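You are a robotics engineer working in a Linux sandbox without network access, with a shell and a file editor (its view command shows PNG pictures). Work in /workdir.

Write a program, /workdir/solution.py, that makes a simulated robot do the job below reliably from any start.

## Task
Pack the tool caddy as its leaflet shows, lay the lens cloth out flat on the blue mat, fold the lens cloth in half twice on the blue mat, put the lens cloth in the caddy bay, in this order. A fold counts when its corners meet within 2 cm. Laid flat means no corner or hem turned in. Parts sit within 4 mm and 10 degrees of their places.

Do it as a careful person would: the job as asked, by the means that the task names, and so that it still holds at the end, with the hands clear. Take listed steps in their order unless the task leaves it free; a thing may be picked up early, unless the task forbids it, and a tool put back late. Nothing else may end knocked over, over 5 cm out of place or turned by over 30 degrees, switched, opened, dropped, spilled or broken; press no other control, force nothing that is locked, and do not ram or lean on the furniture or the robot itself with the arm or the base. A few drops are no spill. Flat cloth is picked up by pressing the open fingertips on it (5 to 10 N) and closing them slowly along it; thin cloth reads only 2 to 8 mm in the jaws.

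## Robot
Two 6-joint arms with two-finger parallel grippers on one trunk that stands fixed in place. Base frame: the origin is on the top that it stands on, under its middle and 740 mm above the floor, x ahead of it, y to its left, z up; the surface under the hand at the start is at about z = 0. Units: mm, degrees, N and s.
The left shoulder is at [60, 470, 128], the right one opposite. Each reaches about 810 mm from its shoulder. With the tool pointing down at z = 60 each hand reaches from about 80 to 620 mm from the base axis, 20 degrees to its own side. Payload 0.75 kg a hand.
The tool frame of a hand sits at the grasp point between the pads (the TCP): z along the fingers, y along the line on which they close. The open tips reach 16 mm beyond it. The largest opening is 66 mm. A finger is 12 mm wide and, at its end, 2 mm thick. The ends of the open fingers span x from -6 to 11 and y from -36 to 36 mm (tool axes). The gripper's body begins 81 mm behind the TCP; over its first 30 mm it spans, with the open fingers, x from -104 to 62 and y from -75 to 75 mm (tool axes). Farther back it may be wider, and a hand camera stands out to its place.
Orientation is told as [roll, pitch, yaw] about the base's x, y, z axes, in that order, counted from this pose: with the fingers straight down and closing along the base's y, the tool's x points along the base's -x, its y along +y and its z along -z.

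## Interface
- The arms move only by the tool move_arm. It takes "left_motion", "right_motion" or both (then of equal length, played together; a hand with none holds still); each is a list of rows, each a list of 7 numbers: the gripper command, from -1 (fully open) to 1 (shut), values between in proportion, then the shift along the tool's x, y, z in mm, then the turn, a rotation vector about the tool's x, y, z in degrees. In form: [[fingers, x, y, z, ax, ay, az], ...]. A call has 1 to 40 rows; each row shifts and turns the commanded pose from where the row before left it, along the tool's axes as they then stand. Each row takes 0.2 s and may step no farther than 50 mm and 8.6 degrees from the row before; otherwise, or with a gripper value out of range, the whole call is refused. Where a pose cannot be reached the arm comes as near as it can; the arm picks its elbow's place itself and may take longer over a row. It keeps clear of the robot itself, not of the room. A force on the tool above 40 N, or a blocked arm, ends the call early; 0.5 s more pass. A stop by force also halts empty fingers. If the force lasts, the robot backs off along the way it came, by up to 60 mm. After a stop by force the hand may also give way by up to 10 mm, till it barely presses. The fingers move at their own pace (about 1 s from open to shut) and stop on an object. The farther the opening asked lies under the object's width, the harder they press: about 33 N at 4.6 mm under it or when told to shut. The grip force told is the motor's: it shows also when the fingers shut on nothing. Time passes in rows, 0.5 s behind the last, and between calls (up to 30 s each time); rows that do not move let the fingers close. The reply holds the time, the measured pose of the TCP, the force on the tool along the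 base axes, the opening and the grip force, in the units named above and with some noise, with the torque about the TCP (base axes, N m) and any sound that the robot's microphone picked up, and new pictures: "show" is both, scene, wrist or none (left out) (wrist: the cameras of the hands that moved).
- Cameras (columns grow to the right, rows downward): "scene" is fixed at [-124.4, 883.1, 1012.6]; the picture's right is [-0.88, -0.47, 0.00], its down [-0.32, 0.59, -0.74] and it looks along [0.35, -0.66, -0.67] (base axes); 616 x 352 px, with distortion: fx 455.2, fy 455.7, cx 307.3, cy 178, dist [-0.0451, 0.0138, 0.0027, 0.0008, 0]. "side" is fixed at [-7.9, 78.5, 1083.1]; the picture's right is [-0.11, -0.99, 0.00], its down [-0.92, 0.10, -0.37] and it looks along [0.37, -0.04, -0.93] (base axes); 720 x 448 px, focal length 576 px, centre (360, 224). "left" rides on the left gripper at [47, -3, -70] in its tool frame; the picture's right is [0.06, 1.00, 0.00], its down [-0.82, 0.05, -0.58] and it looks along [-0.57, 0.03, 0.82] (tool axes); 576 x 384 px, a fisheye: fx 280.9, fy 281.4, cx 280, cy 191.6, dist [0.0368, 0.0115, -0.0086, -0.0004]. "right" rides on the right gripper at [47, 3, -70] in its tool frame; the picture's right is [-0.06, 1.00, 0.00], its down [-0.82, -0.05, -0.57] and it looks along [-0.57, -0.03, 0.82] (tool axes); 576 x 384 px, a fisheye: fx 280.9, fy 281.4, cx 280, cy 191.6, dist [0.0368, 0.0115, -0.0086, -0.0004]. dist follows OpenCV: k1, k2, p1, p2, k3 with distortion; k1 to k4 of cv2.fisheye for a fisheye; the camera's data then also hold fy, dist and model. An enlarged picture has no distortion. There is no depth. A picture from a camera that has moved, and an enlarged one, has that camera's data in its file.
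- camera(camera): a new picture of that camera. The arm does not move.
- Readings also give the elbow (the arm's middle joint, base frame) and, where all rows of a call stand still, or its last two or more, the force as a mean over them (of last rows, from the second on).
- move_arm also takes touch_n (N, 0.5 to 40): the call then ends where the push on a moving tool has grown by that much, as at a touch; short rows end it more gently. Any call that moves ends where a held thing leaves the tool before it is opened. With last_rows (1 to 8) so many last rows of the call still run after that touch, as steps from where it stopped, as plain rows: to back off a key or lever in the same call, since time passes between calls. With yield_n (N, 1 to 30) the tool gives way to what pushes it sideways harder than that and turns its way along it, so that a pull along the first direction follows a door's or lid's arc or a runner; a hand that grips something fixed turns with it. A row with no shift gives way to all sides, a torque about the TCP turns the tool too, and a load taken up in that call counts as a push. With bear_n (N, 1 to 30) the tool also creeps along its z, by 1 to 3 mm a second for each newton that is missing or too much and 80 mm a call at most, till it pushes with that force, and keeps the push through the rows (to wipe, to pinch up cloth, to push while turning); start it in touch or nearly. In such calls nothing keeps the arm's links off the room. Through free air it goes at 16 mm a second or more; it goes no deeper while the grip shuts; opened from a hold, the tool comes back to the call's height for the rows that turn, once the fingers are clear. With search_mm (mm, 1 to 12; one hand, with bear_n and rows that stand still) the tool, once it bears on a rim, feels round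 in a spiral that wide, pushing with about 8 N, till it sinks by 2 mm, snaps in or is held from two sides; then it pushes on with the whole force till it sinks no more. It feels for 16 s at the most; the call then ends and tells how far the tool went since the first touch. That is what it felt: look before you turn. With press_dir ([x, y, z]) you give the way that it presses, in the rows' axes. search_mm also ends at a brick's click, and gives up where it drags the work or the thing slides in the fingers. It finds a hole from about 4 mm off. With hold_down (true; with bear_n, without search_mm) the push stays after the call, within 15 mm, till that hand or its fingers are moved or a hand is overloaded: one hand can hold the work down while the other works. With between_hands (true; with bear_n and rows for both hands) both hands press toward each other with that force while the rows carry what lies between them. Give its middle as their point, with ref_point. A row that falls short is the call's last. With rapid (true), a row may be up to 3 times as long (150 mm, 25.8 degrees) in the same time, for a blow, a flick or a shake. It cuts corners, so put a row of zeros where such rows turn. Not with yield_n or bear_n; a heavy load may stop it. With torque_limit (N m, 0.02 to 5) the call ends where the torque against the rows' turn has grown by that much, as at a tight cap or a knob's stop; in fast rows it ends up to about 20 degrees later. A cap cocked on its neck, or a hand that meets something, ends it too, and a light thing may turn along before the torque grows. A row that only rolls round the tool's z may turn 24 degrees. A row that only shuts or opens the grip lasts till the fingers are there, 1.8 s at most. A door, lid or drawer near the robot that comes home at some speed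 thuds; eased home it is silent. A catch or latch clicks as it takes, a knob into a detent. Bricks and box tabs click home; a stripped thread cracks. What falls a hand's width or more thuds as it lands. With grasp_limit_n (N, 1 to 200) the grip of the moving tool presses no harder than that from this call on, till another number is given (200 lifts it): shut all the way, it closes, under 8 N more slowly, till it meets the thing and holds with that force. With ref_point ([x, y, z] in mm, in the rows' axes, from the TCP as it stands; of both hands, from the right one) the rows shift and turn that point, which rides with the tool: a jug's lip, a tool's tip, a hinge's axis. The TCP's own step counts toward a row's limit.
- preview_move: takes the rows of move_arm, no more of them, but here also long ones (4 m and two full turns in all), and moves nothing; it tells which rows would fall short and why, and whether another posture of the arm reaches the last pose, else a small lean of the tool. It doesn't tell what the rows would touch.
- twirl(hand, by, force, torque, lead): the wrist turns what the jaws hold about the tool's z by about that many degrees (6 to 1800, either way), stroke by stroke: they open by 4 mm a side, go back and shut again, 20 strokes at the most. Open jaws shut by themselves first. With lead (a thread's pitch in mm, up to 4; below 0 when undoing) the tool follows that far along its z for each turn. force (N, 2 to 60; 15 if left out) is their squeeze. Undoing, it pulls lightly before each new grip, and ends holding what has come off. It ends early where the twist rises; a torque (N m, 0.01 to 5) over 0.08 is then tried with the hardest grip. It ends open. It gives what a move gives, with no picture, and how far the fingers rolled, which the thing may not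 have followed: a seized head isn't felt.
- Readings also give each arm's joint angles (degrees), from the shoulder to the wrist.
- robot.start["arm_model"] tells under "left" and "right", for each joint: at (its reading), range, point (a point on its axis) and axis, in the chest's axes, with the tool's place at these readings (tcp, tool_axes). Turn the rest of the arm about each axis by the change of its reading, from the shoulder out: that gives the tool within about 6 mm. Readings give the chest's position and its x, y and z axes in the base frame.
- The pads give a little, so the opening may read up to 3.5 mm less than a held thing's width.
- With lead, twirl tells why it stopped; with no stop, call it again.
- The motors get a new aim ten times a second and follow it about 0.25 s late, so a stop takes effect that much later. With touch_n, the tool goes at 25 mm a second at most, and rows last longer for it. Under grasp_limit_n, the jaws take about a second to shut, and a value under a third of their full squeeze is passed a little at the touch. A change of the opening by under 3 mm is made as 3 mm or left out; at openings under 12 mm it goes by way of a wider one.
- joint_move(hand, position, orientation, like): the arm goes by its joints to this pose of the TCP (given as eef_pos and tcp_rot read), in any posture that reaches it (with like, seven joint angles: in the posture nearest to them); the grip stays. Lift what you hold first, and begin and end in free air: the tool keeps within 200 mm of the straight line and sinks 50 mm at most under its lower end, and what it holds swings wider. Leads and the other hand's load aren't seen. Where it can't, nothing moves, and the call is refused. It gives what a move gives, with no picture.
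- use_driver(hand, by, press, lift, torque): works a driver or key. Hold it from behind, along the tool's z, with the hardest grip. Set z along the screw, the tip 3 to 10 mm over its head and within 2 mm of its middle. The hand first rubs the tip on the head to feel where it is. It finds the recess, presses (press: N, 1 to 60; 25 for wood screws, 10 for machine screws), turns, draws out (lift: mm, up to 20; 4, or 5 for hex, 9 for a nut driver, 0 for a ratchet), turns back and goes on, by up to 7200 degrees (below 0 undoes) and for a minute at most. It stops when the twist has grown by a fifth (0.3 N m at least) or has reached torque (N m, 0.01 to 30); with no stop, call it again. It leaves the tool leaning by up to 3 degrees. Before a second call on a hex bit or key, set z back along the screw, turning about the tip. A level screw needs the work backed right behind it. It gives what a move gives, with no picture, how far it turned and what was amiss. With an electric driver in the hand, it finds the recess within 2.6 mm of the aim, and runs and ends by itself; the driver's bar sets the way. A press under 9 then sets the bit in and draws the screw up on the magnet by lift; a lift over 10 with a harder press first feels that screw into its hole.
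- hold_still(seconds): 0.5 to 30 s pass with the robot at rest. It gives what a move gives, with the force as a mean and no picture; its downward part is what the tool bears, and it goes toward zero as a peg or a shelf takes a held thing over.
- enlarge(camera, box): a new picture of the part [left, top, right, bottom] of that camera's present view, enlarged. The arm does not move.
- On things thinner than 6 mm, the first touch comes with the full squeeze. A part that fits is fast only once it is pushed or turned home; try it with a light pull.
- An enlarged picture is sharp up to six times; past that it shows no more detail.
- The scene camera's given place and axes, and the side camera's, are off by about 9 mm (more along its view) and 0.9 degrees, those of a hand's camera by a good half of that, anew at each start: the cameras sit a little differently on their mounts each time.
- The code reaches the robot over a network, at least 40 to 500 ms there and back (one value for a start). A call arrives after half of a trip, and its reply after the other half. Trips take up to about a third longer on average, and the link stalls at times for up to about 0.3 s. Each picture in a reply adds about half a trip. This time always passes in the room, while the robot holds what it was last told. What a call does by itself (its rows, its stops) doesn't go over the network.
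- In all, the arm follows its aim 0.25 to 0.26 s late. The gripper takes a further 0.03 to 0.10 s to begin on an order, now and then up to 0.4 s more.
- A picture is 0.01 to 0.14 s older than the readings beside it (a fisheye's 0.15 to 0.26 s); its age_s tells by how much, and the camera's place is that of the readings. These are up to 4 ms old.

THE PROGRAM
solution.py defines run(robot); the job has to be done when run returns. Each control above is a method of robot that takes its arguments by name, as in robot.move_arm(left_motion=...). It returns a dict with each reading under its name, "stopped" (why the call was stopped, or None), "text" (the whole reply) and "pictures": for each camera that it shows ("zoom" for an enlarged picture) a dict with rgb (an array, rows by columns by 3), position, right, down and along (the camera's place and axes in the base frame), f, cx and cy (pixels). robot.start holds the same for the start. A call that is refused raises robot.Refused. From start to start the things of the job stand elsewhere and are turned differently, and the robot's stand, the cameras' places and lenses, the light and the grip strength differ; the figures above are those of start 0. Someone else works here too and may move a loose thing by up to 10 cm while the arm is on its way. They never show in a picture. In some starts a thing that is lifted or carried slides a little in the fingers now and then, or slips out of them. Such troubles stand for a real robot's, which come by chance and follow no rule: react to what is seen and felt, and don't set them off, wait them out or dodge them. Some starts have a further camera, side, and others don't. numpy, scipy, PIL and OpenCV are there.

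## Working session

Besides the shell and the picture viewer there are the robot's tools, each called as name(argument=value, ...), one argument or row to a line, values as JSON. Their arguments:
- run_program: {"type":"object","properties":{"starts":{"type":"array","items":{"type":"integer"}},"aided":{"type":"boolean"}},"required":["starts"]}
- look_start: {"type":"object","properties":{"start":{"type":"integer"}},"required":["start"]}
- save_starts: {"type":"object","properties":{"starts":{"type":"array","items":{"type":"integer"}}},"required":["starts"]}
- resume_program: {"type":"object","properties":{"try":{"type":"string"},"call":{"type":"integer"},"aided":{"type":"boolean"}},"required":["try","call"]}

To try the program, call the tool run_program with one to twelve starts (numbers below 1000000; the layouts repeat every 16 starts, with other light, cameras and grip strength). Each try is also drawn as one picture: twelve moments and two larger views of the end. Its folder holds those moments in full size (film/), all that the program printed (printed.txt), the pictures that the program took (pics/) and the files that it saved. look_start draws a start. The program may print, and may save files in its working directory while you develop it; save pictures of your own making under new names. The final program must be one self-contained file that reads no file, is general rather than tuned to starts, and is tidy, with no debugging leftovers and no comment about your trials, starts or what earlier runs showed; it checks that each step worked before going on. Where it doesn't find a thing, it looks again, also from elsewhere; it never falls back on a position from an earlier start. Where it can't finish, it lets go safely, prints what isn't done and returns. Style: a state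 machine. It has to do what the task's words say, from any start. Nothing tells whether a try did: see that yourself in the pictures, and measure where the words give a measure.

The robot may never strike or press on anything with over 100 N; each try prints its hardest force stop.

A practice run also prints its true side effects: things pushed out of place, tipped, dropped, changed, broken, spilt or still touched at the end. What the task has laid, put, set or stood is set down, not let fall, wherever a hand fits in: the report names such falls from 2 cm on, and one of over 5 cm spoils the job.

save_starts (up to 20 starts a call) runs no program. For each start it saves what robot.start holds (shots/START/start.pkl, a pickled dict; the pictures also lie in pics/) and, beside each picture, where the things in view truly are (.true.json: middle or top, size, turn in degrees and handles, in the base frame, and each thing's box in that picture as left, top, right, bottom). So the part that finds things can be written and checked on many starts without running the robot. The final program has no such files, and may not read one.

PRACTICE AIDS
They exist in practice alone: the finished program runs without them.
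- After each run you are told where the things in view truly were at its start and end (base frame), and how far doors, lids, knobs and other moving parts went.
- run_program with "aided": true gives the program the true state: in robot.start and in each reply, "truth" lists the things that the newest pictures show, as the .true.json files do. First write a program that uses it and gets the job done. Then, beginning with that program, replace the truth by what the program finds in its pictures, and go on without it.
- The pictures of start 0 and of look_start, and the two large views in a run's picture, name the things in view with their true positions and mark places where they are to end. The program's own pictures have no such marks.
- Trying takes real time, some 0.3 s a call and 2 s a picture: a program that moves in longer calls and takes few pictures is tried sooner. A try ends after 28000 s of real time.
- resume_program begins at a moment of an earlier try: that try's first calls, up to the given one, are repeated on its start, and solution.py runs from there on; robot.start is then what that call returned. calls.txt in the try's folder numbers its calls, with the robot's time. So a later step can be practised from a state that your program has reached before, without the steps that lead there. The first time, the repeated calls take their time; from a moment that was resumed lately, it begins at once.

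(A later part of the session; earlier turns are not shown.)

```bash
cd /workdir && cat src/g_packing.py
```

```text
# ---------------------------------------------------------------- packing

# The leaflet's steps 2 to 4, each as (kind of part, pocket).
LEAFLET_STEPS = (
    (("black spool", "black spool"), ("red spool", "red spool"), ("tip cleaner", "tip cleaner"),
     ("solder spool", "solder spool")),
    (("flux bottle", "flux bottle"), ("battery", "right battery"), ("battery", "left battery"),
     ("multimeter", "multimeter")),
    (("tip pack", "tip pack"), ("solder pump", "solder pump")),
)
POCKET_DEPTH = FOAM_TOP - POCKET_FLOOR
PADS = frame((3.4, 0, 8))


@dataclass(eq=False)
class Part:
    shape: Shape
    pocket: str
    pose: np.ndarray = None     # None while it is not known where the part is
    score: float = 0.0
    packed: bool = False

    @property
    def body(self):
        return self.shape.hull.placed(self.pose)

    def seats(self):
        """The poses in the caddy's axes in which the part sits as the leaflet shows."""
        return [upright(*POCKETS[self.pocket].middle, yaw - 90, POCKET_FLOOR)
                for yaw in np.arange(0, 360, self.shape.period or 20)]


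@dataclass
class Grasp:
    in_hand: np.ndarray         # the part's pose in the tool's axes
    width: float
    opening: float = 0.0        # of the fingers as they come down
    seat: np.ndarray = None
    edges: tuple = ()           # as the hand's camera saw them when the fingers had shut

    def tool(self, pose):
        return pose @ inverse(self.in_hand)

    @property
    def shortfall(self):
        """How far above the pocket's floor the part still is when the fingertips reach the foam."""
        corners = grid((TIP_FAR[0], TIP_NEAR[0]), (0,), (TIP[2],))
        return max(0.0, POCKET_DEPTH + 0.8 - apply(inverse(self.in_hand), corners)[:, 2].min())

    def play(self, *spread):
        """Covariance in the part's axes, from its freedom between the pads in the tool's axes."""
        moves = np.array([step_between(self.in_hand, PADS @ step(0.01 * axis) @ inverse(PADS) @ self.in_hand) / 0.01
                          for axis in np.diag(spread)])
        return moves.T @ moves


def grasps(shape, lean):
    """The ways of holding a part from above with the fingers leaning so."""
    for yaw in np.arange(0, 360, 90 if shape.period else 15):
        width = shape.size[1 if yaw % 180 == 0 else 0]
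        if width < WIDEST - 10:
            point = about_z(yaw) @ (7 * np.sin(np.radians(lean)), 0, shape.grip_height)
            yield Grasp(inverse(fingers_at(point, yaw, lean)), width)


class Packing:
    """The states that put the parts into their pockets, one after the other, with the right hand."""

    SURVEY = (((150, -250), 70, -25), ((310, -350), 25, -20), ((330, -540), -15, -20), ((520, -540), -10, -10),
              ((660, -470), 0, 0), ((500, -360), 15, -10), ((560, -330), 40, -10), ((620, -600), -30, 0),
              ((640, -420), -40, 5), ((420, -450), -60, -15), ((420, -260), 80, -15), ((230, -330), -20, -20),
              ((90, -200), 110, -20), ((220, -600), -60, -25))
    SURE, LIKELY = 0.75, 0.6
    TAPS = np.vstack([np.zeros(3), ring(1.4, 0, 5), ring(2.6, 0, 8)])

    def __init__(self, place, then):
        self.place, self.arm, self.then = place, place.right, then
        self.parts = [Part(SHAPES[kind], pocket) for parts in LEAFLET_STEPS for kind, pocket in parts]
        self.part = self.grasp = None
        self.proud = 0.0
        self.bias = np.eye(4)
        self.spurned = []           # tool poses that did not get a part picked up
        self.tries = Counter()

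    # ------------------------------------------------------------ what is where

    @property
    def loose(self):
        return [part for part in self.parts if not part.packed]

    @property
    def filled(self):
        return [part.pocket for part in self.parts if part.packed]

    def bodies(self, but=None):
        return [part.body for part in self.parts if part.pose is not None and part is not but]

    @property
    def fixed(self):
        return self.place.furniture + [CADDY.placed(self.place.caddy)]

    def confirm(self, picture, part):
        """Checks a loose part against a picture, and forgets its place if it is plainly not there."""
        search = Search(picture, part.shape, self.fixed + self.bodies(part))
        if search.marks(part.pose)[1] < 0.75:
            return False
        found = search.fit(levelled(part.pose), ON_TABLE, reaches=(8, 5, 3, 2, 2))
        if found.score < self.SURE:
            found = max(found, search.near(levelled(part.pose)), key=lambda sighting: sighting.score)
        if found.score > self.LIKELY:
            part.pose, part.score = found.pose, max(part.score, found.score)
        elif found.score < 0.35 or part is self.part:
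            part.pose, part.score = None, 0.0
        return found.score > self.LIKELY

    def discover(self, picture):
        """Looks in a picture for the parts whose place is not sure."""
        low, high = (-40, self.place.right_edge), (770, self.place.right_edge + 570)
        shapes = dict.fromkeys(part.shape for part in self.loose if part.score < self.SURE)
        sightings = [(found, shape) for shape in shapes
                     for found in Search(picture, shape, self.fixed).anywhere(low, high)
                     if found.score > self.LIKELY and found.in_view > 0.7]
        for found, shape in sorted(sightings, key=lambda entry: -entry[0].score):
            middle = apply(found.pose, [shape.middle])
            rivals = [part for part in self.loose if part.pose is not None and part.body.distance(middle)[0] < 6]
            part = min((part for part in self.loose if part.shape is shape), key=lambda part: (part not in rivals, part.score))
            if all(other.score < found.score for other in rivals + [part]):
                for other in rivals:
                    other.pose, other.score = None, 0.0
                part.pose, part.score = found.pose, found.score

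    def observe(self, picture):
        """Brings the loose parts up to date. Tells whether the one in work was seen in its place."""
        seen = [part for part in self.loose if part.pose is not None and self.confirm(picture, part)]
        self.discover(picture)
        return self.part in seen

    def see_caddy(self, picture, pose):
        """Fits the caddy, with the part in work at a pose, and notes how far off the tool was reckoned."""
        solids = self.bodies(self.part) + [self.part.shape.hull.placed(pose)]
        fit = self.place.locator.caddy(picture, self.filled, solids, least=25)
        self.bias = picture.tool @ inverse(self.arm.pose)
        for part in self.parts:
            if part.packed:
                part.pose = self.place.caddy @ part.seats()[0]
        return fit

    def see_held(self, picture):
        """Measures how far the part has slid in the fingers. Tells whether it is still held."""
        grasp = self.grasp
        expected = picture.tool @ grasp.in_hand
        self.see_caddy(picture, expected)
        expected = picture.tool @ grasp.in_hand
        spread = grasp.play(1.0, 0.2, 0.5, 0.2, 3.0, 0.3) + np.diag([0, 0, 8.0, 0, 0, 0]) ** 2
        fits = [fit_edges(picture, lambda eye: grasp.edges, expected, spread, raised(expected, -slide),
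                          (8, 6, 4, 3, 3), Search(picture, self.part.shape).masked) for slide in (0, 3, 6, 9, 13, 18)]
        fit = max(fits, key=lambda fit: fit.share - 0.04 * np.sqrt(abs(fit.change[2])))
        if fit.share > 0.7 and (fit.change[2] < -1.0 or abs(fit.change[2]) > 2.5 or tilt_of(step(fit.change)) > 2.5):
            grasp.in_hand = inverse(picture.tool) @ fit.pose
        return self.holds

    @property
    def holds(self):
        return -5 < self.arm.opening - self.grasp.width < 3

    # ------------------------------------------------------------ planning

    def room_for(self, tool, opening, fixed, bodies):
        return min(hand_gap(raised(tool, height), opening, fixed, bodies) for height in (0, 25))

    def best_opening(self, tool, width, fixed, bodies):
        """Cost and width of the opening that best passes between the part and its neighbours."""
        best = (np.inf, width + 16.0)
        for spare in (8, 6, 4):
            if crowding(spare) < best[0]:
                gap = self.room_for(tool, width + 2 * spare, fixed, bodies)
                best = min(best, (crowding(spare) + crowding(gap), width + 2.0 * spare))
        return best

    def best_seat(self, grasp, twist):
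        """Cost and pose of the easiest way to seat the part with a grasp."""
        fixed, bodies = self.place.furniture, self.bodies(self.part)
        best = (np.inf, None)
        for seat in self.part.seats():
            tool = raised(grasp.tool(self.place.caddy @ seat), grasp.shortfall)
            if self.arm.at_ease(tool) and self.arm.reaches(raised(tool, 70)) and abs(self.arm.twist(tool)) < 160:
                gap = self.room_for(tool, grasp.width + 7, fixed, bodies)
                cost = crowding(gap + 2) + 0.01 * abs(self.arm.twist(tool)) + 0.01 * abs(self.arm.twist(tool) - twist)
                best = min(best, (cost, seat), key=lambda entry: entry[0])
        return best

    def plan(self):
        """The easiest grasp that picks the part up where it is and also seats it."""
        fixed, bodies = self.fixed, self.bodies(self.part)
        best = (np.inf, None)
        for lean in sorted(span(36, 6), key=abs):
            picks = []
            for grasp in grasps(self.part.shape, lean):
                tool = grasp.tool(self.part.pose)
                twist = self.arm.twist(tool)
                cost = abs(lean) / 5 + 0.005 * abs(twist) + 0.02 * min(abs(twist - self.arm.joints[5]), 60)
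                cost += max(0.0, 15 - self.arm.foot_gap(tool, grasp.width + 16)) / 2
                cost += 5 * sum(np.linalg.norm(step_between(tool, other)) < 28 for other in self.spurned)
                if cost < best[0] and self.arm.at_ease(tool) and abs(twist) < 160:
                    tightness, grasp.opening = self.best_opening(tool, grasp.width, fixed, bodies)
                    picks.append((cost + tightness, grasp, twist))
            for cost, grasp, twist in sorted(picks, key=lambda entry: entry[0])[:4]:
                if cost < best[0]:
                    seating, grasp.seat = self.best_seat(grasp, twist)
                    best = min(best, (cost + seating, grasp), key=lambda entry: entry[0])
        return best[1]

    def viewpoint(self):
        """Tool pose a little behind and above the grasp, clear of the part's neighbours."""
        shape, tool = self.part.shape, self.grasp.tool(self.part.pose)
        tops = [body.corners[:, 2].max() + 12 for body in self.bodies() if body.distance(tool[None, :3, 3])[0] < 80]
        height = max(shape.size[2] + 30, *tops) - shape.grip_height
        poses = (self.arm.eased(moved(tool, height * UP + tool[:3, 0] * (1, 1, 0) * back))
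                 for back in (8 + shape.size[0] / 6, 0))
        return max(poses, key=lambda pose: min(10, hand_gap(pose, WIDEST, self.place.furniture)))

    def carrying_path(self, goal):
        """Lowest way on which the held part and the hand clear everything: up, then over to the goal."""
        arm, in_hand, fixed, bodies = self.arm, self.grasp.in_hand, self.fixed, self.bodies(self.part)

        def clear(tool):
            return (clearance(apply(tool @ in_hand, self.part.shape.hull.points), fixed + bodies) > 11
                    and hand_gap(tool, self.grasp.width, fixed, bodies) > 8)

        for height in (45, 62, 75, 105):
            ends = [arm.eased(raised(end, height - (end @ in_hand)[2, 3])) for end in (arm.pose, goal)]
            for close, route in zip(arm.routes(*ends, 12), arm.routes(*ends, 30)):
                if all(map(clear, close)):
                    return arm.through([raised(arm.pose, 12), ends[0], ends[0]], 15) + route
        return arm.through([raised(arm.pose, 12), ends[0], ends[0]], 15) + route

    def over_pocket(self, height):
        """Tool pose that holds the part in line with its pocket, that high above the floor."""
        return inverse(self.bias) @ self.grasp.tool(raised(self.place.caddy @ self.grasp.seat, height))

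    @property
    def hover(self):
        return POCKET_DEPTH + 4 + (self.grasp.shortfall > 3)

    @property
    def offset(self):
        """The held part's place with regard to its seat."""
        return (self.bias @ self.arm.pose @ self.grasp.in_hand - self.place.caddy @ self.grasp.seat)[:3, 3]

    # ------------------------------------------------------------ states

    def survey(self):
        self.attempt("survey", 8, "a part for the caddy cannot be found")
        self.part = None
        self.arm.set_opening(WIDEST)
        for (x, y), yaw, ahead in self.SURVEY:
            self.observe(self.place.view(self.arm, gaze((x, y, 0), 330, yaw, ahead)))
            if all(part.score > self.SURE for part in self.loose):
                break
        return self.choose if all(part.pose is not None for part in self.loose) else self.survey

    def choose(self):
        if not self.loose:
            return self.then
        if any(part.pose is None for part in self.loose):
            return self.survey
        self.part = self.loose[0]
        self.attempt(self.part.pocket, 8, f"the {self.part.pocket} could not be packed")
        self.grasp = self.plan()
        if self.grasp is None:
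            raise Failed(f"there is no way to pick up the {self.part.pocket}")
        return self.approach

    def approach(self):
        """Looks at the part from close above."""
        tool = self.grasp.tool(self.part.pose)
        self.arm.set_opening(max(self.grasp.opening, 50))
        self.place.travel(self.arm, self.viewpoint(), look=True)
        if not self.observe(self.place.look(self.arm)) or any(part.pose is None for part in self.loose):
            return self.choose
        self.grasp = self.plan()
        if self.grasp is None or np.linalg.norm(step_between(tool, self.grasp.tool(self.part.pose))) > 25:
            return self.choose
        return self.take

    def take(self):
        """Brings the fingers down round the part, checks that it is between them, and shuts them."""
        place, arm, part, grasp = self.place, self.arm, self.part, self.grasp
        tool = grasp.tool(part.pose)
        arm.set_opening(grasp.opening)
        over = arm.eased(raised(tool, part.shape.size[2] - part.shape.grip_height + 12))
        if not place.move(arm, arm.eased(raised(tool, arm.pose[2, 3] - tool[2, 3])), over, over, tool, pace=12, look=True):
            return self.back_off
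        found = Search(place.look(arm), part.shape).fit(part.pose, ON_TABLE / 4, reaches=(14, 10, 6, 4, 3, 3))
        if found.score < 0.5:
            return self.back_off
        part.pose = found.pose
        place.settle(arm, grasp.tool(part.pose), across=1.5, along=1.5, angle=2.0, tries=2)
        grasp.in_hand = inverse(arm.pose) @ part.pose
        grasp.in_hand[1, 3] = 0
        place.grip([arm], 0, look=True)
        return self.feel if self.holds else self.back_off

    def feel(self):
        """Measures how the part sits between the shut fingers."""
        grasp, picture = self.grasp, self.place.look(self.arm)
        search = Search(picture, self.part.shape)
        found = search.fit(picture.tool @ grasp.in_hand, grasp.play(1.5, 0.8, 1.0, 0.6, 1.0, 1.2),
                           reaches=(12, 8, 6, 4, 3, 3))
        if found.score > 0.5:
            grasp.in_hand = inverse(picture.tool) @ found.pose
        grasp.edges = search.trace(picture.tool @ grasp.in_hand)
        return self.carry

    def back_off(self):
        """Opens the fingers and lifts them clear."""
        self.spurned.append(self.grasp.tool(self.part.pose))
        self.place.grip([self.arm], self.grasp.opening, 1)
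        self.place.move(self.arm, self.arm.eased(raised(self.arm.pose, 70)), pace=15)
        return self.choose

    def carry(self):
        place, arm = self.place, self.arm
        self.bias = np.eye(4)
        goal = self.over_pocket(0)
        place.follow({arm: self.carrying_path(moved(goal, -20 * goal[:3, 0]))}, look=True)
        return self.align if self.holds and self.see_held(place.look(arm)) else self.release

    def align(self):
        """Holds the part just over its pocket."""
        place, arm = self.place, self.arm
        self.attempt((self.part.pocket, "align"), 6, f"the {self.part.pocket} does not go into its pocket")
        place.move(arm, self.over_pocket(max(self.hover, self.offset[2])), self.over_pocket(self.hover),
                   pace=10, look=True)
        for _ in range(3):
            if not self.holds or not self.see_held(place.look(arm)):
                return self.release
            far_off = np.hypot(*self.offset[:2]) > 2
            place.settle(arm, self.over_pocket(self.hover), across=0.5, along=1.5, angle=0.5, tries=3)
            if not far_off:
                break
        return self.insert

    def insert(self):
        """Lowers the part into its pocket. Where it meets the foam, it is tried again a little aside."""
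        place, arm = self.place, self.arm
        entry = POCKET_DEPTH - np.clip(8 / arm.stiffness, 3.5, 5.5)
        place.move(arm, self.over_pocket(entry), pace=3, free=False)
        for aside in self.TAPS:
            if not self.holds:
                return self.release
            if self.offset[2] < POCKET_DEPTH - 2:
                return self.sink
            over = moved(self.over_pocket(self.hover), aside)
            place.move(arm, raised(arm.pose, self.hover - self.offset[2]), over, over, over,
                       moved(self.over_pocket(entry), aside), pace=3, free=False)
            if not aside.any() and self.has_slid():
                break
        return self.withdraw

    def has_slid(self):
        before = self.grasp.in_hand
        self.see_held(self.place.look(self.arm))
        return self.grasp.in_hand is not before

    def sink(self):
        """Lowers the part until it stands on the pocket's floor, or the fingertips reach the foam."""
        place, arm, grasp = self.place, self.arm, self.grasp
        for beyond in (-0.5, 2.0):
            place.move(arm, raised(arm.pose, grasp.shortfall - beyond - self.offset[2]), pace=3, free=False)
            if not self.holds or self.offset[2] < grasp.shortfall + 2.3:
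                return self.release
        self.has_slid()
        allowed = 2.3 if self.tries[self.part.pocket, "align"] < 2 else 5.0
        return self.release if self.offset[2] < grasp.shortfall + allowed else self.withdraw

    def withdraw(self):
        self.place.move(self.arm, raised(self.arm.pose, self.hover + 3 - self.offset[2]), pace=4, free=False)
        return self.align

    def release(self):
        """Lets the part go, and looks from above whether it is in its pocket."""
        place, arm, part, grasp = self.place, self.arm, self.part, self.grasp
        felt_home = self.holds and self.offset[2] < 2.3
        place.grip([arm], grasp.width + 7, 2)
        clear = raised(arm.pose, part.shape.size[2] - part.shape.grip_height + 15)
        place.move(arm, arm.eased(clear), pace=12, free=False)
        arm.set_opening(WIDEST)
        over = self.over_pocket(0)
        back = moved(over, over[:3, 0] * (1, 1, 0) * 30)
        place.move(arm, arm.eased(raised(clear, max(0, 115 - clear[2, 3]))), arm.eased(raised(back, 135 - back[2, 3])),
                   look=True)
        picture = place.look(arm)
        place.calibration.loosen("caddy", (1.0, 1.0, 0.3))
        self.see_caddy(picture, place.caddy @ grasp.seat)
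        part.pose = place.caddy @ grasp.seat
        like_foam = part.shape.colour == "dark"
        if not (felt_home and like_foam or Search(picture, part.shape, self.bodies(part)).seated(part.pose)):
            return self.lost
        part.packed = felt_home
        return self.choose if felt_home else self.press_home

    def press_home(self):
        """Feels with the fingertips how high the part's top is, and rubs it home if it stands proud."""
        place, arm, part, grasp = self.place, self.arm, self.part, self.grasp
        width = max(8.0, grasp.width - 14)
        arm.set_opening(width)
        tool = grasp.tool(part.pose)
        tips = apply(tool, np.array([TIP_NEAR, TIP_FAR] * 2) * (1, 0, 1) + grid((0,), (-width / 2, width / 2), (0, 0)))
        top = POCKET_FLOOR + part.shape.top(apply(inverse(part.pose), tips))
        touch = inverse(self.bias) @ raised(tool, top - tips[:, 2].min())
        press = raised(touch, -np.clip(5 / arm.stiffness, 1.5, 4.0))
        place.move(arm, raised(touch, arm.pose[2, 3] - touch[2, 3]), raised(touch, 12), pace=15)
        place.move(arm, raised(press, 1), pace=3, free=False)
        rub = [moved(press, part.pose[:3, :3] @ (x, y, 0)) for x, y in ((5, 0), (-5, 0), (0, 0), (0, 2.5), (0, -2.5), (0, 0))]
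        for _ in range(2):
            if arm.pose[2, 3] - touch[2, 3] > 2.0:
                place.move(arm, *rub, pace=2.5, free=False)
        self.proud = arm.pose[2, 3] - touch[2, 3]
        part.packed = self.proud < 3.0
        place.move(arm, raised(touch, 25), pace=10, free=False)
        return self.choose if part.packed else self.regrip

    def regrip(self):
        """Takes a part that stands proud in its pocket out again."""
        place, arm, grasp = self.place, self.arm, self.grasp
        tool = self.over_pocket(max(grasp.shortfall, min(self.proud, POCKET_DEPTH)))
        place.grip([arm], grasp.width + 8, 1)
        place.move(arm, raised(tool, 15), tool, pace=6, free=False)
        place.grip([arm], 0)
        if not self.holds:
            return self.release
        grasp.in_hand = inverse(self.bias @ arm.pose) @ raised(self.part.pose, self.proud)
        place.move(arm, raised(arm.pose, 25), pace=6, free=False, look=True)
        return self.feel

    def lost(self):
        self.part.pose, self.part.score = None, 0.0
        return self.choose

    def attempt(self, what, most, complaint):
        self.tries[what] += 1
        if self.tries[what] > most:
            raise Failed(complaint)


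def crowding(gap):
    """Cost of passing something that closely."""
    return np.inf if gap < 0.5 else 0.3 * max(0.0, 8 - gap) ** 2
```

```bash
cd /workdir; for s in 57 58; do echo "=== $s"; grep -v why runs/039_start$s/say.txt | cut -c1-170 | awk '/battery/{f=1} f' | head -70; done
```

```text
=== 57
[89] choose right battery at [ 464.  -287.6   -0.3] yaw -10 lean 0 open 42 t=279 cpu=0.1
[90]     seen True 0.99 0.95 0.95 0.94 0.90
[90] approach right battery at [ 463.4 -287.7   -0.5] yaw -10 lean 0 open 42 t=283 cpu=0.1
[91]     settle True [-0.4 -0.4 -1.1] [ 0.  -0.1 -0.2]
[92] take right battery  t=289 cpu=0.1
[92] feel right battery  t=289 cpu=0.0
[93]     caddy (158, 0.99, array([ 0.2,  0.3,  0. ,  0. , -0. , -0. ])) bias [-0.1 -0.2  0. ]
[93]     held in_hand [ 0.3 -0.  30. ] [-0.  0. -1.] open 24.9 off [-0.  19.3 48.6]
[93] carry right battery  t=295 cpu=0.3
[94]     caddy (185, 0.98, array([-0.5, -0.2,  0. , -0. ,  0. , -0. ])) bias [ 0.3  0.1 -0.1]
[94]     held in_hand [ 0.3 -0.  30. ] [-0.  0. -1.] open 24.9 off [ 1.1  0.3 15.5]
[98]     settle False [-0.1 -0.2  0.1] [-0.  -0.1 -0.1]
[98] align right battery off [-0.1 -0.2 15.7] F [-1.  -2.6 -2.1] t=304 cpu=0.1
[99] insert right battery off [-0.2 -0.1  7.3] F [0.37 0.96 1.8 ] t=306 cpu=0.0
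[100] sink right battery off [-0.1  0.  -0. ] F [0.42 0.56 2.22] t=308 cpu=0.0
[103]     caddy (249, 1.0, array([0.4, 0.8, 0.1, 0.1, 0. , 0.1])) bias [-0.1 -0.1 -0.1]
[103] release right battery  t=315 cpu=0.1
[103] choose left battery at [ 698.9 -412.     0. ] yaw -159 lean 18 open 42 t=315 cpu=0.0
[105]     seen True 0.95 0.95 0.94 0.90
[105] approach left battery at [ 698.9 -410.8    0.4] yaw -160 lean 24 open 42 t=325 cpu=0.1
[106]     settle True [ 0.4  0.4 -0. ] [-0.2  0.3  0.6]
[107] take left battery  t=331 cpu=0.0
[107] feel left battery  t=331 cpu=0.0
[108]   call move_arm stopped: stopped in row 8 (right hand): the held thing left the tool; the commanded pose is now the
[108] carry left battery  t=334 cpu=0.4
[112]     caddy (252, 0.97, array([-0.3, -0.5, -0.2, -0. ,  0. , -0.1])) bias [0.  0.  0.1]
[112] release left battery  t=345 cpu=0.1
[112] lost left battery  t=345 cpu=0.0
[112] choose left battery  t=345 cpu=0.0
[113]     seen False 0.00 0.95 0.94 0.90
[114]     seen False 0.00 0.95 0.95 0.90
[115]     seen False 0.00 0.95 0.95 0.90
[116]     seen False 0.00 0.95 0.95 0.90
[117]     seen False 0.00 0.95 0.95 0.90
[118]     seen False 0.63 0.95 0.95 0.90
[119]     seen False 0.63 0.95 0.95 0.90
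[120]     seen False 0.63 0.95 0.95 0.90
[121]     seen False 0.69 0.95 0.95 0.90
[122]     seen False 0.69 0.96 0.95 0.90
[123]     seen False 0.69 0.96 0.95 0.90
[124]     seen False 0.69 0.96 0.95 0.90
[125]     seen False 0.69 0.96 0.95 0.90
[126]     seen False 0.69 0.96 0.95 0.90
[126] survey None  t=412 cpu=4.4
[126] choose left battery at [ 707.3 -431.2    0.1] yaw -138 lean 30 open 42 t=412 cpu=0.1
[127]     seen True 0.69 0.96 0.95 0.90
[127] approach left battery at [ 718.1 -434.2   -0.1] yaw -137 lean 30 open 42 t=419 cpu=0.3
[131]     settle False [0.6 1.6 3.2] [ 0.1 -0.3  0.3]
[132] take left battery  t=430 cpu=0.1
[134] back_off left battery  t=434 cpu=0.0
[134] choose left battery at [ 719.3 -434.3   -0.1] yaw -137 lean 30 open 42 t=434 cpu=0.0
[135]     seen False 0.00 0.96 0.95 0.90
[135] approach left battery  t=437 cpu=0.3
[135] choose left battery  t=437 cpu=0.0
[136]     seen False 0.00 0.96 0.95 0.90
[137]     seen False 0.00 0.96 0.95 0.90
[138]     seen False 0.00 0.96 0.95 0.90
[139]     seen False 0.00 0.96 0.95 0.90
[140]     seen False 0.00 0.96 0.95 0.90
[141]     seen False 0.00 0.96 0.95 0.90
[142]     seen False 0.00 0.96 0.95 0.90
[143]     seen False 0.00 0.96 0.95 0.90
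[144]     seen False 0.67 0.96 0.97 0.92
[145]     seen False 0.67 0.96 0.97 0.92
[146]     seen False 0.67 0.96 0.97 0.92
[147]     seen False 0.67 0.96 0.97 0.92
[148]     seen False 0.67 0.96 0.97 0.92
[149]     seen False 0.67 0.96 0.97 0.92
[149] survey None  t=506 cpu=4.8
[149] choose left battery at [ 721.3 -441.4    0.3] yaw -144 lean 30 open 42 t=506 cpu=0.1
=== 58
[98] choose right battery at [ 538.8 -495.7   -0.2] yaw 89 lean 0 open 42 t=264 cpu=0.1
[99]     seen True 0.97 0.93 0.93 0.92 0.87
[99] approach right battery at [ 539.7 -494.3   -0.1] yaw 90 lean 0 open 42 t=270 cpu=0.1
[102]     settle True [-1.  -0.1  0. ] [ 0.1 -0.1 -0.1]
[103] take right battery  t=278 cpu=0.1
[103] feel right battery  t=278 cpu=0.0
[104]     caddy (138, 0.99, array([ 0.6,  0.1, -0.2, -0. , -0. ,  0. ])) bias [-0.2  0.   0.2]
[104]     held in_hand [ 0.8  0.  31.3] [-0. -0. -1.] open 24.8 off [-0.3 18.9 50.6]
[104] carry right battery  t=284 cpu=0.4
[105]     caddy (172, 0.97, array([ 0.4, -0.3, -0. ,  0. , -0. , -0. ])) bias [-0.2  0.1  0. ]
[105]     held in_hand [ 3.1  0.1 31.3] [-0.05 -0.   -1.  ] open 24.8 off [-0.1 -2.3 15.5]
[106]     settle True [ 0.1 -0.   0.4] [-0.3 -0.1  0.1]
[107]     caddy (178, 1.0, array([ 0.3, -0.4,  0.1,  0. , -0. , -0. ])) bias [-0.2  0.3 -0. ]
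[107]     held in_hand [ 1.   0.  31.3] [-0.01 -0.   -1.  ] open 24.8 off [ 0.3  2.3 16.1]
[109]     settle True [ 0.3 -0.2  0.3] [-0.1 -0.   0.1]
[110]     caddy (172, 0.96, array([ 0.2, -0.1, -0.1,  0. , -0. ,  0. ])) bias [-0.1  0.1  0.1]
[110]     held in_hand [ 1.   0.  31.3] [-0.01 -0.   -1.  ] open 24.8 off [ 0.5 -0.3 16. ]
[111]     settle True [-0.2 -0.1  0.4] [-0.1 -0.1  0. ]
[111] align right battery off [-0.1 -0.2 16. ] F [-1.7 -0.5 -1.5] t=294 cpu=0.2
[112] insert right battery off [-0.3 -0.2  8. ] F [-0.12  0.03  1.6 ] t=295 cpu=0.0
[113] sink right battery off [-0.3  0.1  0. ] F [0.49 0.41 1.8 ] t=297 cpu=0.0
[116]     caddy (233, 0.98, array([ 0. ,  0. , -0.2, -0. ,  0. ,  0. ])) bias [-0.  -0.   0.1]
[116] release right battery  t=303 cpu=0.1
[116] choose left battery at [ 497.6 -575.6   -0.3] yaw 35 lean 0 open 42 t=303 cpu=0.0
[117]     seen True 0.94 0.93 0.92 0.87
[117] approach left battery at [ 498.3 -575.1   -0.4] yaw 34 lean 0 open 42 t=307 cpu=0.1
[118]     settle True [ 1.   0.3 -0. ] [ 0.1  0.2 -0.1]
[119] take left battery  t=312 cpu=0.0
[119] feel left battery  t=312 cpu=0.0
[120]     caddy (156, 1.0, array([ 0.3, -0.2, -0.3, -0. , -0. ,  0.1])) bias [-0.1  0.1  0.3]
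[120]     held in_hand [ 1.6 -0.4 31.1] [-0.01  0.   -1.  ] open 24.8 off [-0.4 19.7 48.7]
[120] carry left battery  t=317 cpu=0.4
[121]     caddy (132, 0.99, array([ 0.3,  0.3, -0.1,  0. , -0. ,  0.1])) bias [-0.2 -0.1  0.1]
[121]     held in_hand [ 4.7 -0.2 30.3] [-0.06  0.   -1.  ] open 24.8 off [ 0.1 -3.3 17.9]
[123]     settle True [ 0.3 -0.1  0.6] [-0.1 -0.1 -0.2]
[124]     caddy (131, 0.98, array([-0.4,  0. ,  0.1, -0. ,  0. , -0. ])) bias [ 0.2 -0.  -0.2]
[124]     held in_hand [ 7.3 -0.3 30. ] [-0.11  0.   -0.99] open 24.8 off [ 0.9 -2.8 16. ]
[126]     settle True [0.2 0.1 0.3] [-0. -0.  0.]
[127]     caddy (122, 0.99, array([-0.1, -0.1, -0.1, -0. ,  0. , -0. ])) bias [0.1 0.  0.1]
[127]     held in_hand [10.6 -0.3 30.2] [-0.18  0.   -0.98] open 24.8 off [ 0.1 -3.1 15.6]
[128]     settle True [0.1 0.4 0.7] [ 0.1  0.1 -0.2]
[128] align left battery off [-0.   0.5 16.3] F [ 1.2  1.2 -0.9] t=329 cpu=0.2
[129] insert left battery off [-0.  -0.1  9.5] F [ 0.18 -0.75  8.41] t=330 cpu=0.0
[132]     caddy (121, 0.98, array([-0.1, -0.1, -0.2, -0. ,  0. ,  0. ])) bias [0.1 0.1 0.2]
[132]     held in_hand [11.8 -0.5 25.9] [-0.22  0.   -0.98] open 24.8 off [1.8 1.4 9.8]
[132] sink left battery off [1.8 1.4 9.8] F [-2.03 -2.64 17.43] t=335 cpu=0.1
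[133] withdraw left battery  t=337 cpu=0.0
[134]     caddy (123, 1.0, array([-0.5, -0.5, -0.2, -0. ,  0.1,  0. ])) bias [0.4 0.4 0.1]
[134]     held in_hand [11.8 -0.5 25.9] [-0.22  0.   -0.98] open 24.8 off [ 0.1 -0.4 16.2]
[134]     settle True [ 0.  -0.3  0.5] [-0.1 -0.1  0. ]
[134] align left battery off [ 0.1 -0.4 16.2] F [-1.2 -1.7 -1.9] t=338 cpu=0.1
[137]     caddy (119, 1.0, array([ 0.1,  0.2, -0.1,  0. , -0. , -0. ])) bias [-0.1 -0.2  0.1]
[137]     held in_hand [11.8 -0.5 25.9] [-0.22  0.   -0.98] open 24.8 off [-0.6  0.4 11.3]
[141] insert left battery off [-0.1 -2.   9.4] F [ 0.58 -0.05  5.9 ] t=355 cpu=0.1
[144]     caddy (120, 0.98, array([ 0.1, -0. , -0.3, -0. , -0. , -0. ])) bias [-0.1 -0.   0.3]
[144]     held in_hand [11.8 -0.5 25.9] [-0.22  0.   -0.98] open 24.8 off [1.9 1.3 6.1]
[144] sink left battery off [1.9 1.3 6.1] F [-1.45 -3.78 19.47] t=359 cpu=0.1
[145] withdraw left battery  t=362 cpu=0.0
[146]     caddy (121, 1.0, array([ 0.2, -0.1, -0.1,  0. , -0. ,  0. ])) bias [-0.1  0.1  0.1]
[146]     held in_hand [11.8 -0.5 25.9] [-0.22  0.   -0.98] open 24.8 off [-1.2 -1.2 15.6]
[150]     settle False [-0.2 -0.5  0.6] [0.1 0.1 0.2]
[150] align left battery off [-0.2 -0.4 16.1] F [ 1.   1.4 -0.2] t=369 cpu=0.1
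[151] insert left battery off [-0.7 -1.1  8.1] F [ 0.4  -0.53  4.92] t=370 cpu=0.0
[154]     caddy (119, 1.0, array([ 0.1, -0.1, -0.1, -0. , -0. , -0. ])) bias [-0.   0.   0.1]
[154]     held in_hand [11.8 -0.5 25.9] [-0.22  0.   -0.98] open 24.8 off [1.3 2.9 4.3]
[154] sink left battery off [1.3 2.9 4.3] F [-0.16 -1.97 16.12] t=375 cpu=0.1
[157]     caddy (176, 0.98, array([-0.2, -0. , -0.2, -0. ,  0. , -0. ])) bias [ 0.  -0.   0.1]
[157] release left battery  t=380 cpu=0.1
[157] lost left battery  t=380 cpu=0.0
[157] choose left battery  t=380 cpu=0.0
```

```bash
cd /workdir && cat src/e_parts.py; cat calls.py m.py
```

```text
# ---------------------------------------------------------------- the parts

def rounded_block(length, width, height, radius):
    """A block that stands on its origin, its edges rounded off."""
    half = np.array([length, width, height]) / 2
    insets = [radius * np.roll(inset, shift) for inset in ((0.0, 0.8, 0.8), (0.3, 0.3, 1.0)) for shift in range(3)]
    corners = np.vstack([(half - inset) * grid((-1, 1), (-1, 1), (-1, 1)) for inset in insets])
    return Solid(corners + half[2] * UP)


def rod(height, *levels, sides=16):
    """A body that lies along x at a height, through the given (radius, x) levels."""
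    points = np.vstack([ring(radius, x, sides) for radius, x in levels])
    return Solid(points[:, (2, 0, 1)] + height * UP)


def disc(radius, height, x=0.0, y=0.0):
    return drum((radius, height), (radius, height + 0.05)).placed(frame((x, y, 0)))


def patch(xs, ys, height):
    return block(xs, ys, (height, height + 0.05))


@dataclass(eq=False)
class Shape:
    """What a part looks like. Its axes stand under its middle, with x along its length."""

    pieces: list            # (solid, colour); the first colour is the telling one
    size: tuple
    period: float           # the turn after which it looks the same; 0 if it is round
    grip_height: float      # of the fingertips, when they hold it
    vague: int = 0          # so many of the first pieces have no exact outline

    def __post_init__(self):
        self.colour = self.pieces[0][1]
        self.hull = Solid(np.vstack([solid.corners for solid, _ in self.pieces]), spacing=5)
        self.middle = self.size[2] / 2 * UP
        self.yaws = np.arange(0, self.period or 1, 10.0)

    def edges(self, eye):
        found = []
        for solid, _ in self.pieces[self.vague:]:
            points, tangents = solid.edges(eye)
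            lifted = points + 0.6 * unit(eye - points)
            free = ~np.any([other.hides(eye, lifted) for other, _ in self.pieces], axis=0)
            found.append((points[free], tangents[free]))
        return tuple(np.vstack(arrays) for arrays in zip(*found))

    def top(self, points):
        """Height of the part under the highest of some places."""
        shares = [solid.entry(point + 100 * UP, point[None])[0] for point in level(points, 0) for solid, _ in self.pieces]
        return 100 * (1 - min(shares))

    def marks(self, picture, eye):
        """Marks for the part's colours, and for the lack of its colour round it, as an eye sees it."""
        sight = unit(self.middle - eye)
        across = unit(np.cross(sight, (0.6, 0.8, 0.01)))
        steps_across = span(np.linalg.norm(self.size) / 2 + 7, np.sqrt(self.size[0] * self.size[1]) / 12)
        targets = self.middle + grid(steps_across, steps_across) @ [across, np.cross(sight, across)]
        targets = targets[np.isfinite(self.hull.entry(eye, targets, 6))]
        entries = np.array([solid.entry(eye, targets) for solid, _ in self.pieces])
        share = entries.min(0)
        hit = np.isfinite(share)
        points = eye + share[hit, None] * (targets[hit] - eye)
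        shown = np.array([colour for _, colour in self.pieces])[entries.argmin(0)[hit]]
        marks = [(points[shown == colour], picture.colours[colour], 3.0 if colour == self.colour else 1.0)
                 for colour in dict.fromkeys(colour for _, colour in self.pieces) if colour]
        marks.append((targets[np.isinf(self.hull.entry(eye, targets, 1.0))], picture.colours[self.colour], -3.0))
        return [mark for mark in marks if len(mark[0])]


SHAPES = {
    "black spool": Shape([(drum((16, 0), (16, 34)), "dark")], (32, 32, 34), 0, 17),
    "red spool": Shape([(drum((16, 0), (16, 34)), "red"), (disc(4.7, 34), "")], (32, 32, 34), 0, 17),
    "solder spool": Shape([(disc(20.1, 29.9), "blue"), (disc(4.7, 30), ""), (disc(20.1, 0), "blue"),
                           (drum((17.4, 0.1), (17.4, 29.8)), "")], (40, 40, 30), 0, 15),
    "tip cleaner": Shape([(disc(15, 27.8), "yellow"), (drum((19, 0), (19, 27.5)), "plain")], (38, 38, 28), 0, 14, 1),
    "flux bottle": Shape([(drum((7.7, 53), (7.7, 64.8), (1.9, 77.5)), "red"),
                          (drum((14.2, 0), (14.2, 44.2), (7.7, 53)), "light")], (28, 28, 78), 0, 26),
    "battery": Shape([(rounded_block(16.8, 25.9, 45, 1.7), "orange"), (disc(3.7, 48, y=-6.4), ""),
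                      (disc(3.7, 48, y=6.4), "")], (17, 26, 48), 180, 24),
    "multimeter": Shape([(rounded_block(84.3, 50, 26, 3.6), "yellow"),
                         (patch((-38.5, 38.5), (-19.8, 19.8), 26), "plain"),
                         (patch((-35.5, -4.7), (-15.3, 15.3), 26.1), "light"),
                         (disc(12, 29, x=17), "dark")], (84, 50, 29), 360, 14),
    "tip pack": Shape([(rounded_block(27.6, 23.8, 34.2, 1.5), "purple")], (28, 24, 34), 180, 17),
    "solder pump": Shape([(rod(10.5, (11.3, -48.2), (11.3, 49.8), sides=8), "green"),
                          (rod(10.5, (7.2, 49.8), (1.7, 70.3)), "light"),
                          (rod(10.5, (2.5, -64.6), (2.5, -48.2), sides=8), ""),
                          (rod(10.5, (7.5, -70), (7.5, -64.6)), "dark")], (140, 21, 21), 360, 5),
}
ON_TABLE = np.diag([4.0, 4.0, 1.0, 0.4, 0.4, 8.0]) ** 2


@dataclass
class Sighting:
    pose: np.ndarray
    score: float            # 1 if colours and edges are all as they should be
    in_view: float          # share of the part that nothing hid


class Search:
    """Looks for one kind of part in one picture, in which some solids may hide it."""

    def __init__(self, picture, shape, solids=()):
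        self.picture, self.shape, self.solids = picture, shape, solids
        self.eye = picture.camera[:3, 3]

    def masked(self, points):
        return ~self.picture.shows(points) | hidden_by(self.solids, self.eye, points)

    def marks(self, pose):
        """The marks that can be seen with the part at a pose, and their share of all."""
        marks = self.shape.marks(self.picture, apply(inverse(pose), self.eye))
        seen = ~self.masked(apply(pose, np.vstack([points for points, _, _ in marks])))
        seen = np.split(seen, np.cumsum([len(points) for points, _, _ in marks])[:-1])
        return [(points[free], image, weight) for (points, image, weight), free in zip(marks, seen)], seen[0].mean()

    def fit(self, expected, spread, start=None, reaches=(5, 3, 2, 2)):
        """The part, fitted by its edges."""
        if not self.shape.period:
            unturned = np.array([1, 1, 1, 1, 1, 0.01])
            spread = spread * np.outer(unturned, unturned)
        fit = fit_edges(self.picture, self.shape.edges, expected, spread, start, reaches, self.masked)
        marks, in_view = self.marks(fit.pose)
        return Sighting(fit.pose, 0.65 * best_pose(self.picture, [fit.pose], marks)[1] + 0.35 * fit.share, in_view)

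    def trace(self, pose):
        """The part's clear edges just as the picture has them, as points and tangents in its axes."""
        local = inverse(self.picture.camera) @ pose
        eye = inverse(local)[:3, 3]
        points, tangents = self.shape.edges(eye)
        across = unit(np.cross(tangents, points - eye))
        pixels = self.picture.pixels(apply(local, points))
        per_mm = self.picture.pixels(apply(local, points + across)) - pixels
        offsets, strength = self.picture.find_edges(pixels, unit(per_mm), 6)
        clear = (strength > 8) & ~self.masked(apply(pose, points))
        return (points + across * (offsets / np.linalg.norm(per_mm, axis=1))[:, None])[clear], tangents[clear]

    def seated(self, seat):
        """Whether the part shows above the foam as it does in its seat."""
        spread = np.diag([0.7, 0.7, 0.3, 0.3, 0.3, 1.0 if self.shape.period else 0.01]) ** 2
        fit = fit_edges(self.picture, self.shape.edges, seat, spread, None, (5, 4, 3, 3),
                        lambda points: self.masked(points) | (points[:, 2] < FOAM_TOP + 1))
        points, image, _ = self.marks(fit.pose)[0][0]
        points = points[apply(fit.pose, points)[:, 2] > FOAM_TOP + 1]
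        coloured = len(points) and best_pose(self.picture, [fit.pose], [(points, image, 1.0)])[1] > 0.72
        return fit.share > 0.3 if self.shape.colour == "dark" else fit.share > 0.42 and coloured

    def _shifted(self, pose, *grids):
        """Score and pose of the best match among level shifts, each grid a (reach, spacing)."""
        marks = self.marks(pose)[0]
        for reach, spacing in grids:
            shifts = level(grid(span(reach, spacing), span(reach, spacing)), 0)
            pose, score = best_pose(self.picture, [moved(pose, shift) for shift in shifts], marks)
        return score, pose

    def near(self, pose, turns=(0,)):
        """The part near a pose, at the best of some turns."""
        score, pose = self._shifted(pose, (30, 6))
        tries = [self._shifted(pose @ frame(rotation=about_z(angle)), (6, 3), (1.5, 1.5))
                 for angle in (turns if score > 0.35 else turns[:1])]
        tries.sort(key=lambda entry: -entry[0])
        return max((self.fit(turned, ON_TABLE) for _, turned in tries[:4]), key=lambda found: found.score)

    def anywhere(self, low, high, count=4):
        """Sightings of what looks most like the part in a region of the table."""
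        def allowed(points):
            feet = level(points, 10)
            return ~self.masked(points) & np.all([solid.distance(feet) > 0 for solid in self.solids], axis=0)

        turns = {0: (0,), 180: np.arange(0, 180, 15), 360: (0, -4, 4)}[self.shape.period]
        marks = self.shape.marks(self.picture, 2000 * UP)
        poses = find_flat(self.picture, marks, self.shape.yaws, low, high, 4.0, count, allowed)
        return [self.near(pose, turns) for pose in poses if best_pose(self.picture, [pose], marks[:1])[1] > 0.25]
import sys,pic,pickle
from lib import *
np.set_printoptions(suppress=True,precision=1,linewidth=200)
st,calls,notes=pic.load(sys.argv[1]); a,b=map(int,sys.argv[2].split('-'))
sn=[n for n in notes if n[1]=='snap']
cal=Calibration.__new__(Calibration); cal.__dict__.update(pickle.loads(sn[0][2])['cal'])
for n in range(a,min(b,len(calls))+1):
    name,kw,r=calls[n-1]
    if 'left_eef_pos' not in r: continue
    out=f"{n} {name} t={r['time_s']}"
    for s in ('left','right'):
        if s+'_motion' in kw or kw.get('hand')==s:
            T=cal.tool(s,backward(cal.shoulder[s],read_pose(r,s)))
            out+=f" | {s[0]}{len(kw.get(s+'_motion',()))} tip{apply(T,TIP)} z{T[:3,2].round(2).tolist()} F{np.array(r[s+'_force'])} o{r[s+'_grip_width']}"
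    print(out,(r['stopped'] or '')[:60])
"""m.py cols width run:call[:cam] ... -> tmp/a.png"""
import sys,pic
L={}; ims=[]; lab=[]
for a in sys.argv[3:]:
    run,n,*cam=a.split(':')
    if run not in L: L[run]=pic.load(run)
    for c,p in L[run][1][int(n)-1][2]['pictures'].items():
        if not cam or c.startswith(cam[0]): ims.append(pic.rgb(p)); lab.append(a.replace('_start','/'))
pic.sheet(ims,'tmp/a.png',int(sys.argv[1]),int(sys.argv[2]),lab)
```

```bash
cd /workdir && grep -l "left the tool" runs/*/say.txt | while read f; do echo "$f: $(grep -A1 'left the tool' $f | grep -v '^--' | sed 's/.*stopped in/ /; s/; the comm.*//; s/cpu.*//' | tr '\n' ' ' | cut -c1-260)"; done; ls runs | sed 's/_start.*//' | uniq -c | tr '\n' ' '
```

```text
runs/022_start3/say.txt:   row 3 (right hand): the held thing left the tool [11] holds 1.9 
runs/027_start1/say.txt:   row 5 (left hand): the held thing left the tool [23]     lead r 457,-9,23 o2.1 F-6,-8,-2 l 233,-12,17 o0.0 F1,0,1 | 475,197,3 238,198,6 228,-40,5 465,-16,10 open 0.94 top 31 
runs/028_start1/say.txt:   row 4 (left hand): the held thing left the tool [11]     lead l 237,-7,18 o0.0 F0,0,0 r 454,-6,21 o1.8 F-3,-5,-1 | 474,199,3 238,198,6 229,-39,3 466,-10,7 open 0.94 top 28   row 7 (right hand): the held thing left the tool [48]     lead l 312,46,32 o1.5 F0,0
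runs/029_start1/say.txt:   row 6 (right hand): the held thing left the tool [13]     lead l 233,-22,15 o1.8 F2,-5,0 r 453,-26,22 o1.8 F-4,-3,-1 | 472,187,3 235,184,6 222,-27,3 464,-32,8 open 0.90 top 30 
runs/036_start32/say.txt:   row 6 (right hand): the held thing left the tool [78] carry solder spool  t=231    row 11 (right hand): the held thing left the tool [89] carry solder spool  t=259  
runs/036_start33/say.txt:   row 1 (right hand): the held thing left the tool [184]     lead l 96,-205,19 o0.0 F-1,-7,0 r 253,-340,17 o2.0 F-1,-1,-1 | 102,-171,1 5,-386,4 236,-471,2 284,-318,1 open 0.81 top 41 
runs/036_start40/say.txt:   row 7 (right hand): the held thing left the tool [72] carry solder spool  t=244  
runs/036_start41/say.txt:   row 6 (right hand): the held thing left the tool [187]     lead l 127,-211,17 o1.5 F0,5,-1 r 312,-293,19 o1.8 F-1,-1,-2 | 111,-182,2 61,-388,4 302,-419,3 324,-290,6 open 0.72 top 27 
runs/036_start42/say.txt:   row 3 (right hand): the held thing left the tool [273]   call move_arm stopped: OUT OF REACH 
runs/037_start50/say.txt:   row 3 (right hand): the held thing left the tool [285]     lead l 423,60,19 o1.6 F-3,2,-1 r 436,-34,19 o0.0 F-3,-4,0 | 216,82,8 436,74,3 427,76,10 220,74,17 open 0.48 top 25 
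runs/037_start53/say.txt:   row 6 (right hand): the held thing left the tool [200]     lead l 151,-195,21 o1.8 F-1,6,-1 r 321,-299,19 o1.8 F-1,-1,-1 | 141,-159,15 71,-387,4 308,-449,3 333,-297,7 open 0.78 top 32 
runs/037_start55/say.txt:   row 13 (right hand): the held thing left the tool [74] carry solder spool  t=227    row 6 (right hand): the held thing left the tool [202]     lead l 135,-189,20 o1.6 F0,-1,-1 r 302,-288,20 o1.8 F-2,0,0 | 130,-153,20 47,-369,4 276,-452,5 317,-282,9 open 0.79
runs/039_start57/say.txt:   row 8 (right hand): the held thing left the tool [108] carry left battery  t=334  
runs/039_start59/say.txt:   row 6 (right hand): the held thing left the tool [172] carry solder pump  t=455  
runs/039_start61/say.txt:   row 6 (right hand): the held thing left the tool [313]   call joint_move stopped: stopped (left hand): the held thing left the tool [314]     lead l 252,244,18 o1.8 F0,0,-2 r 282,22,17 o2.2 F-2,-5,-1 | 431,294,7 251,250,26 284,12,16 426,56,3 open 0.72 top 36
runs/039_start66/say.txt:   row 9 (right hand): the held thing left the tool [75] carry solder spool  t=239  
runs/042_start46/say.txt:   row 9 (left hand): the held thing left the tool [53]     mid tip [318.4 107.9   5.8] [np.float64(7.6), np.float64(3.99)] o20.0 F 3,-1,4 | 249,134,3 457,122,5 429,168,12 233,125,3 open 0.50 top 23 
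      1 002       4 004       1 005       3 006       1 007       1 008       1 009       1 010       1 011       6 012       6 013       6 014       6 015       1 016      12 017      12 018       1 019       1 020       1 021       1 022      12 023       1 024       1 025       1 026       1 027       1 028       1 029       1 030       1 031       1 032       1 033       1 034       1 035      12 036      12 037       1 038      12 039       1 040       1 041       1 042       1 043 
```

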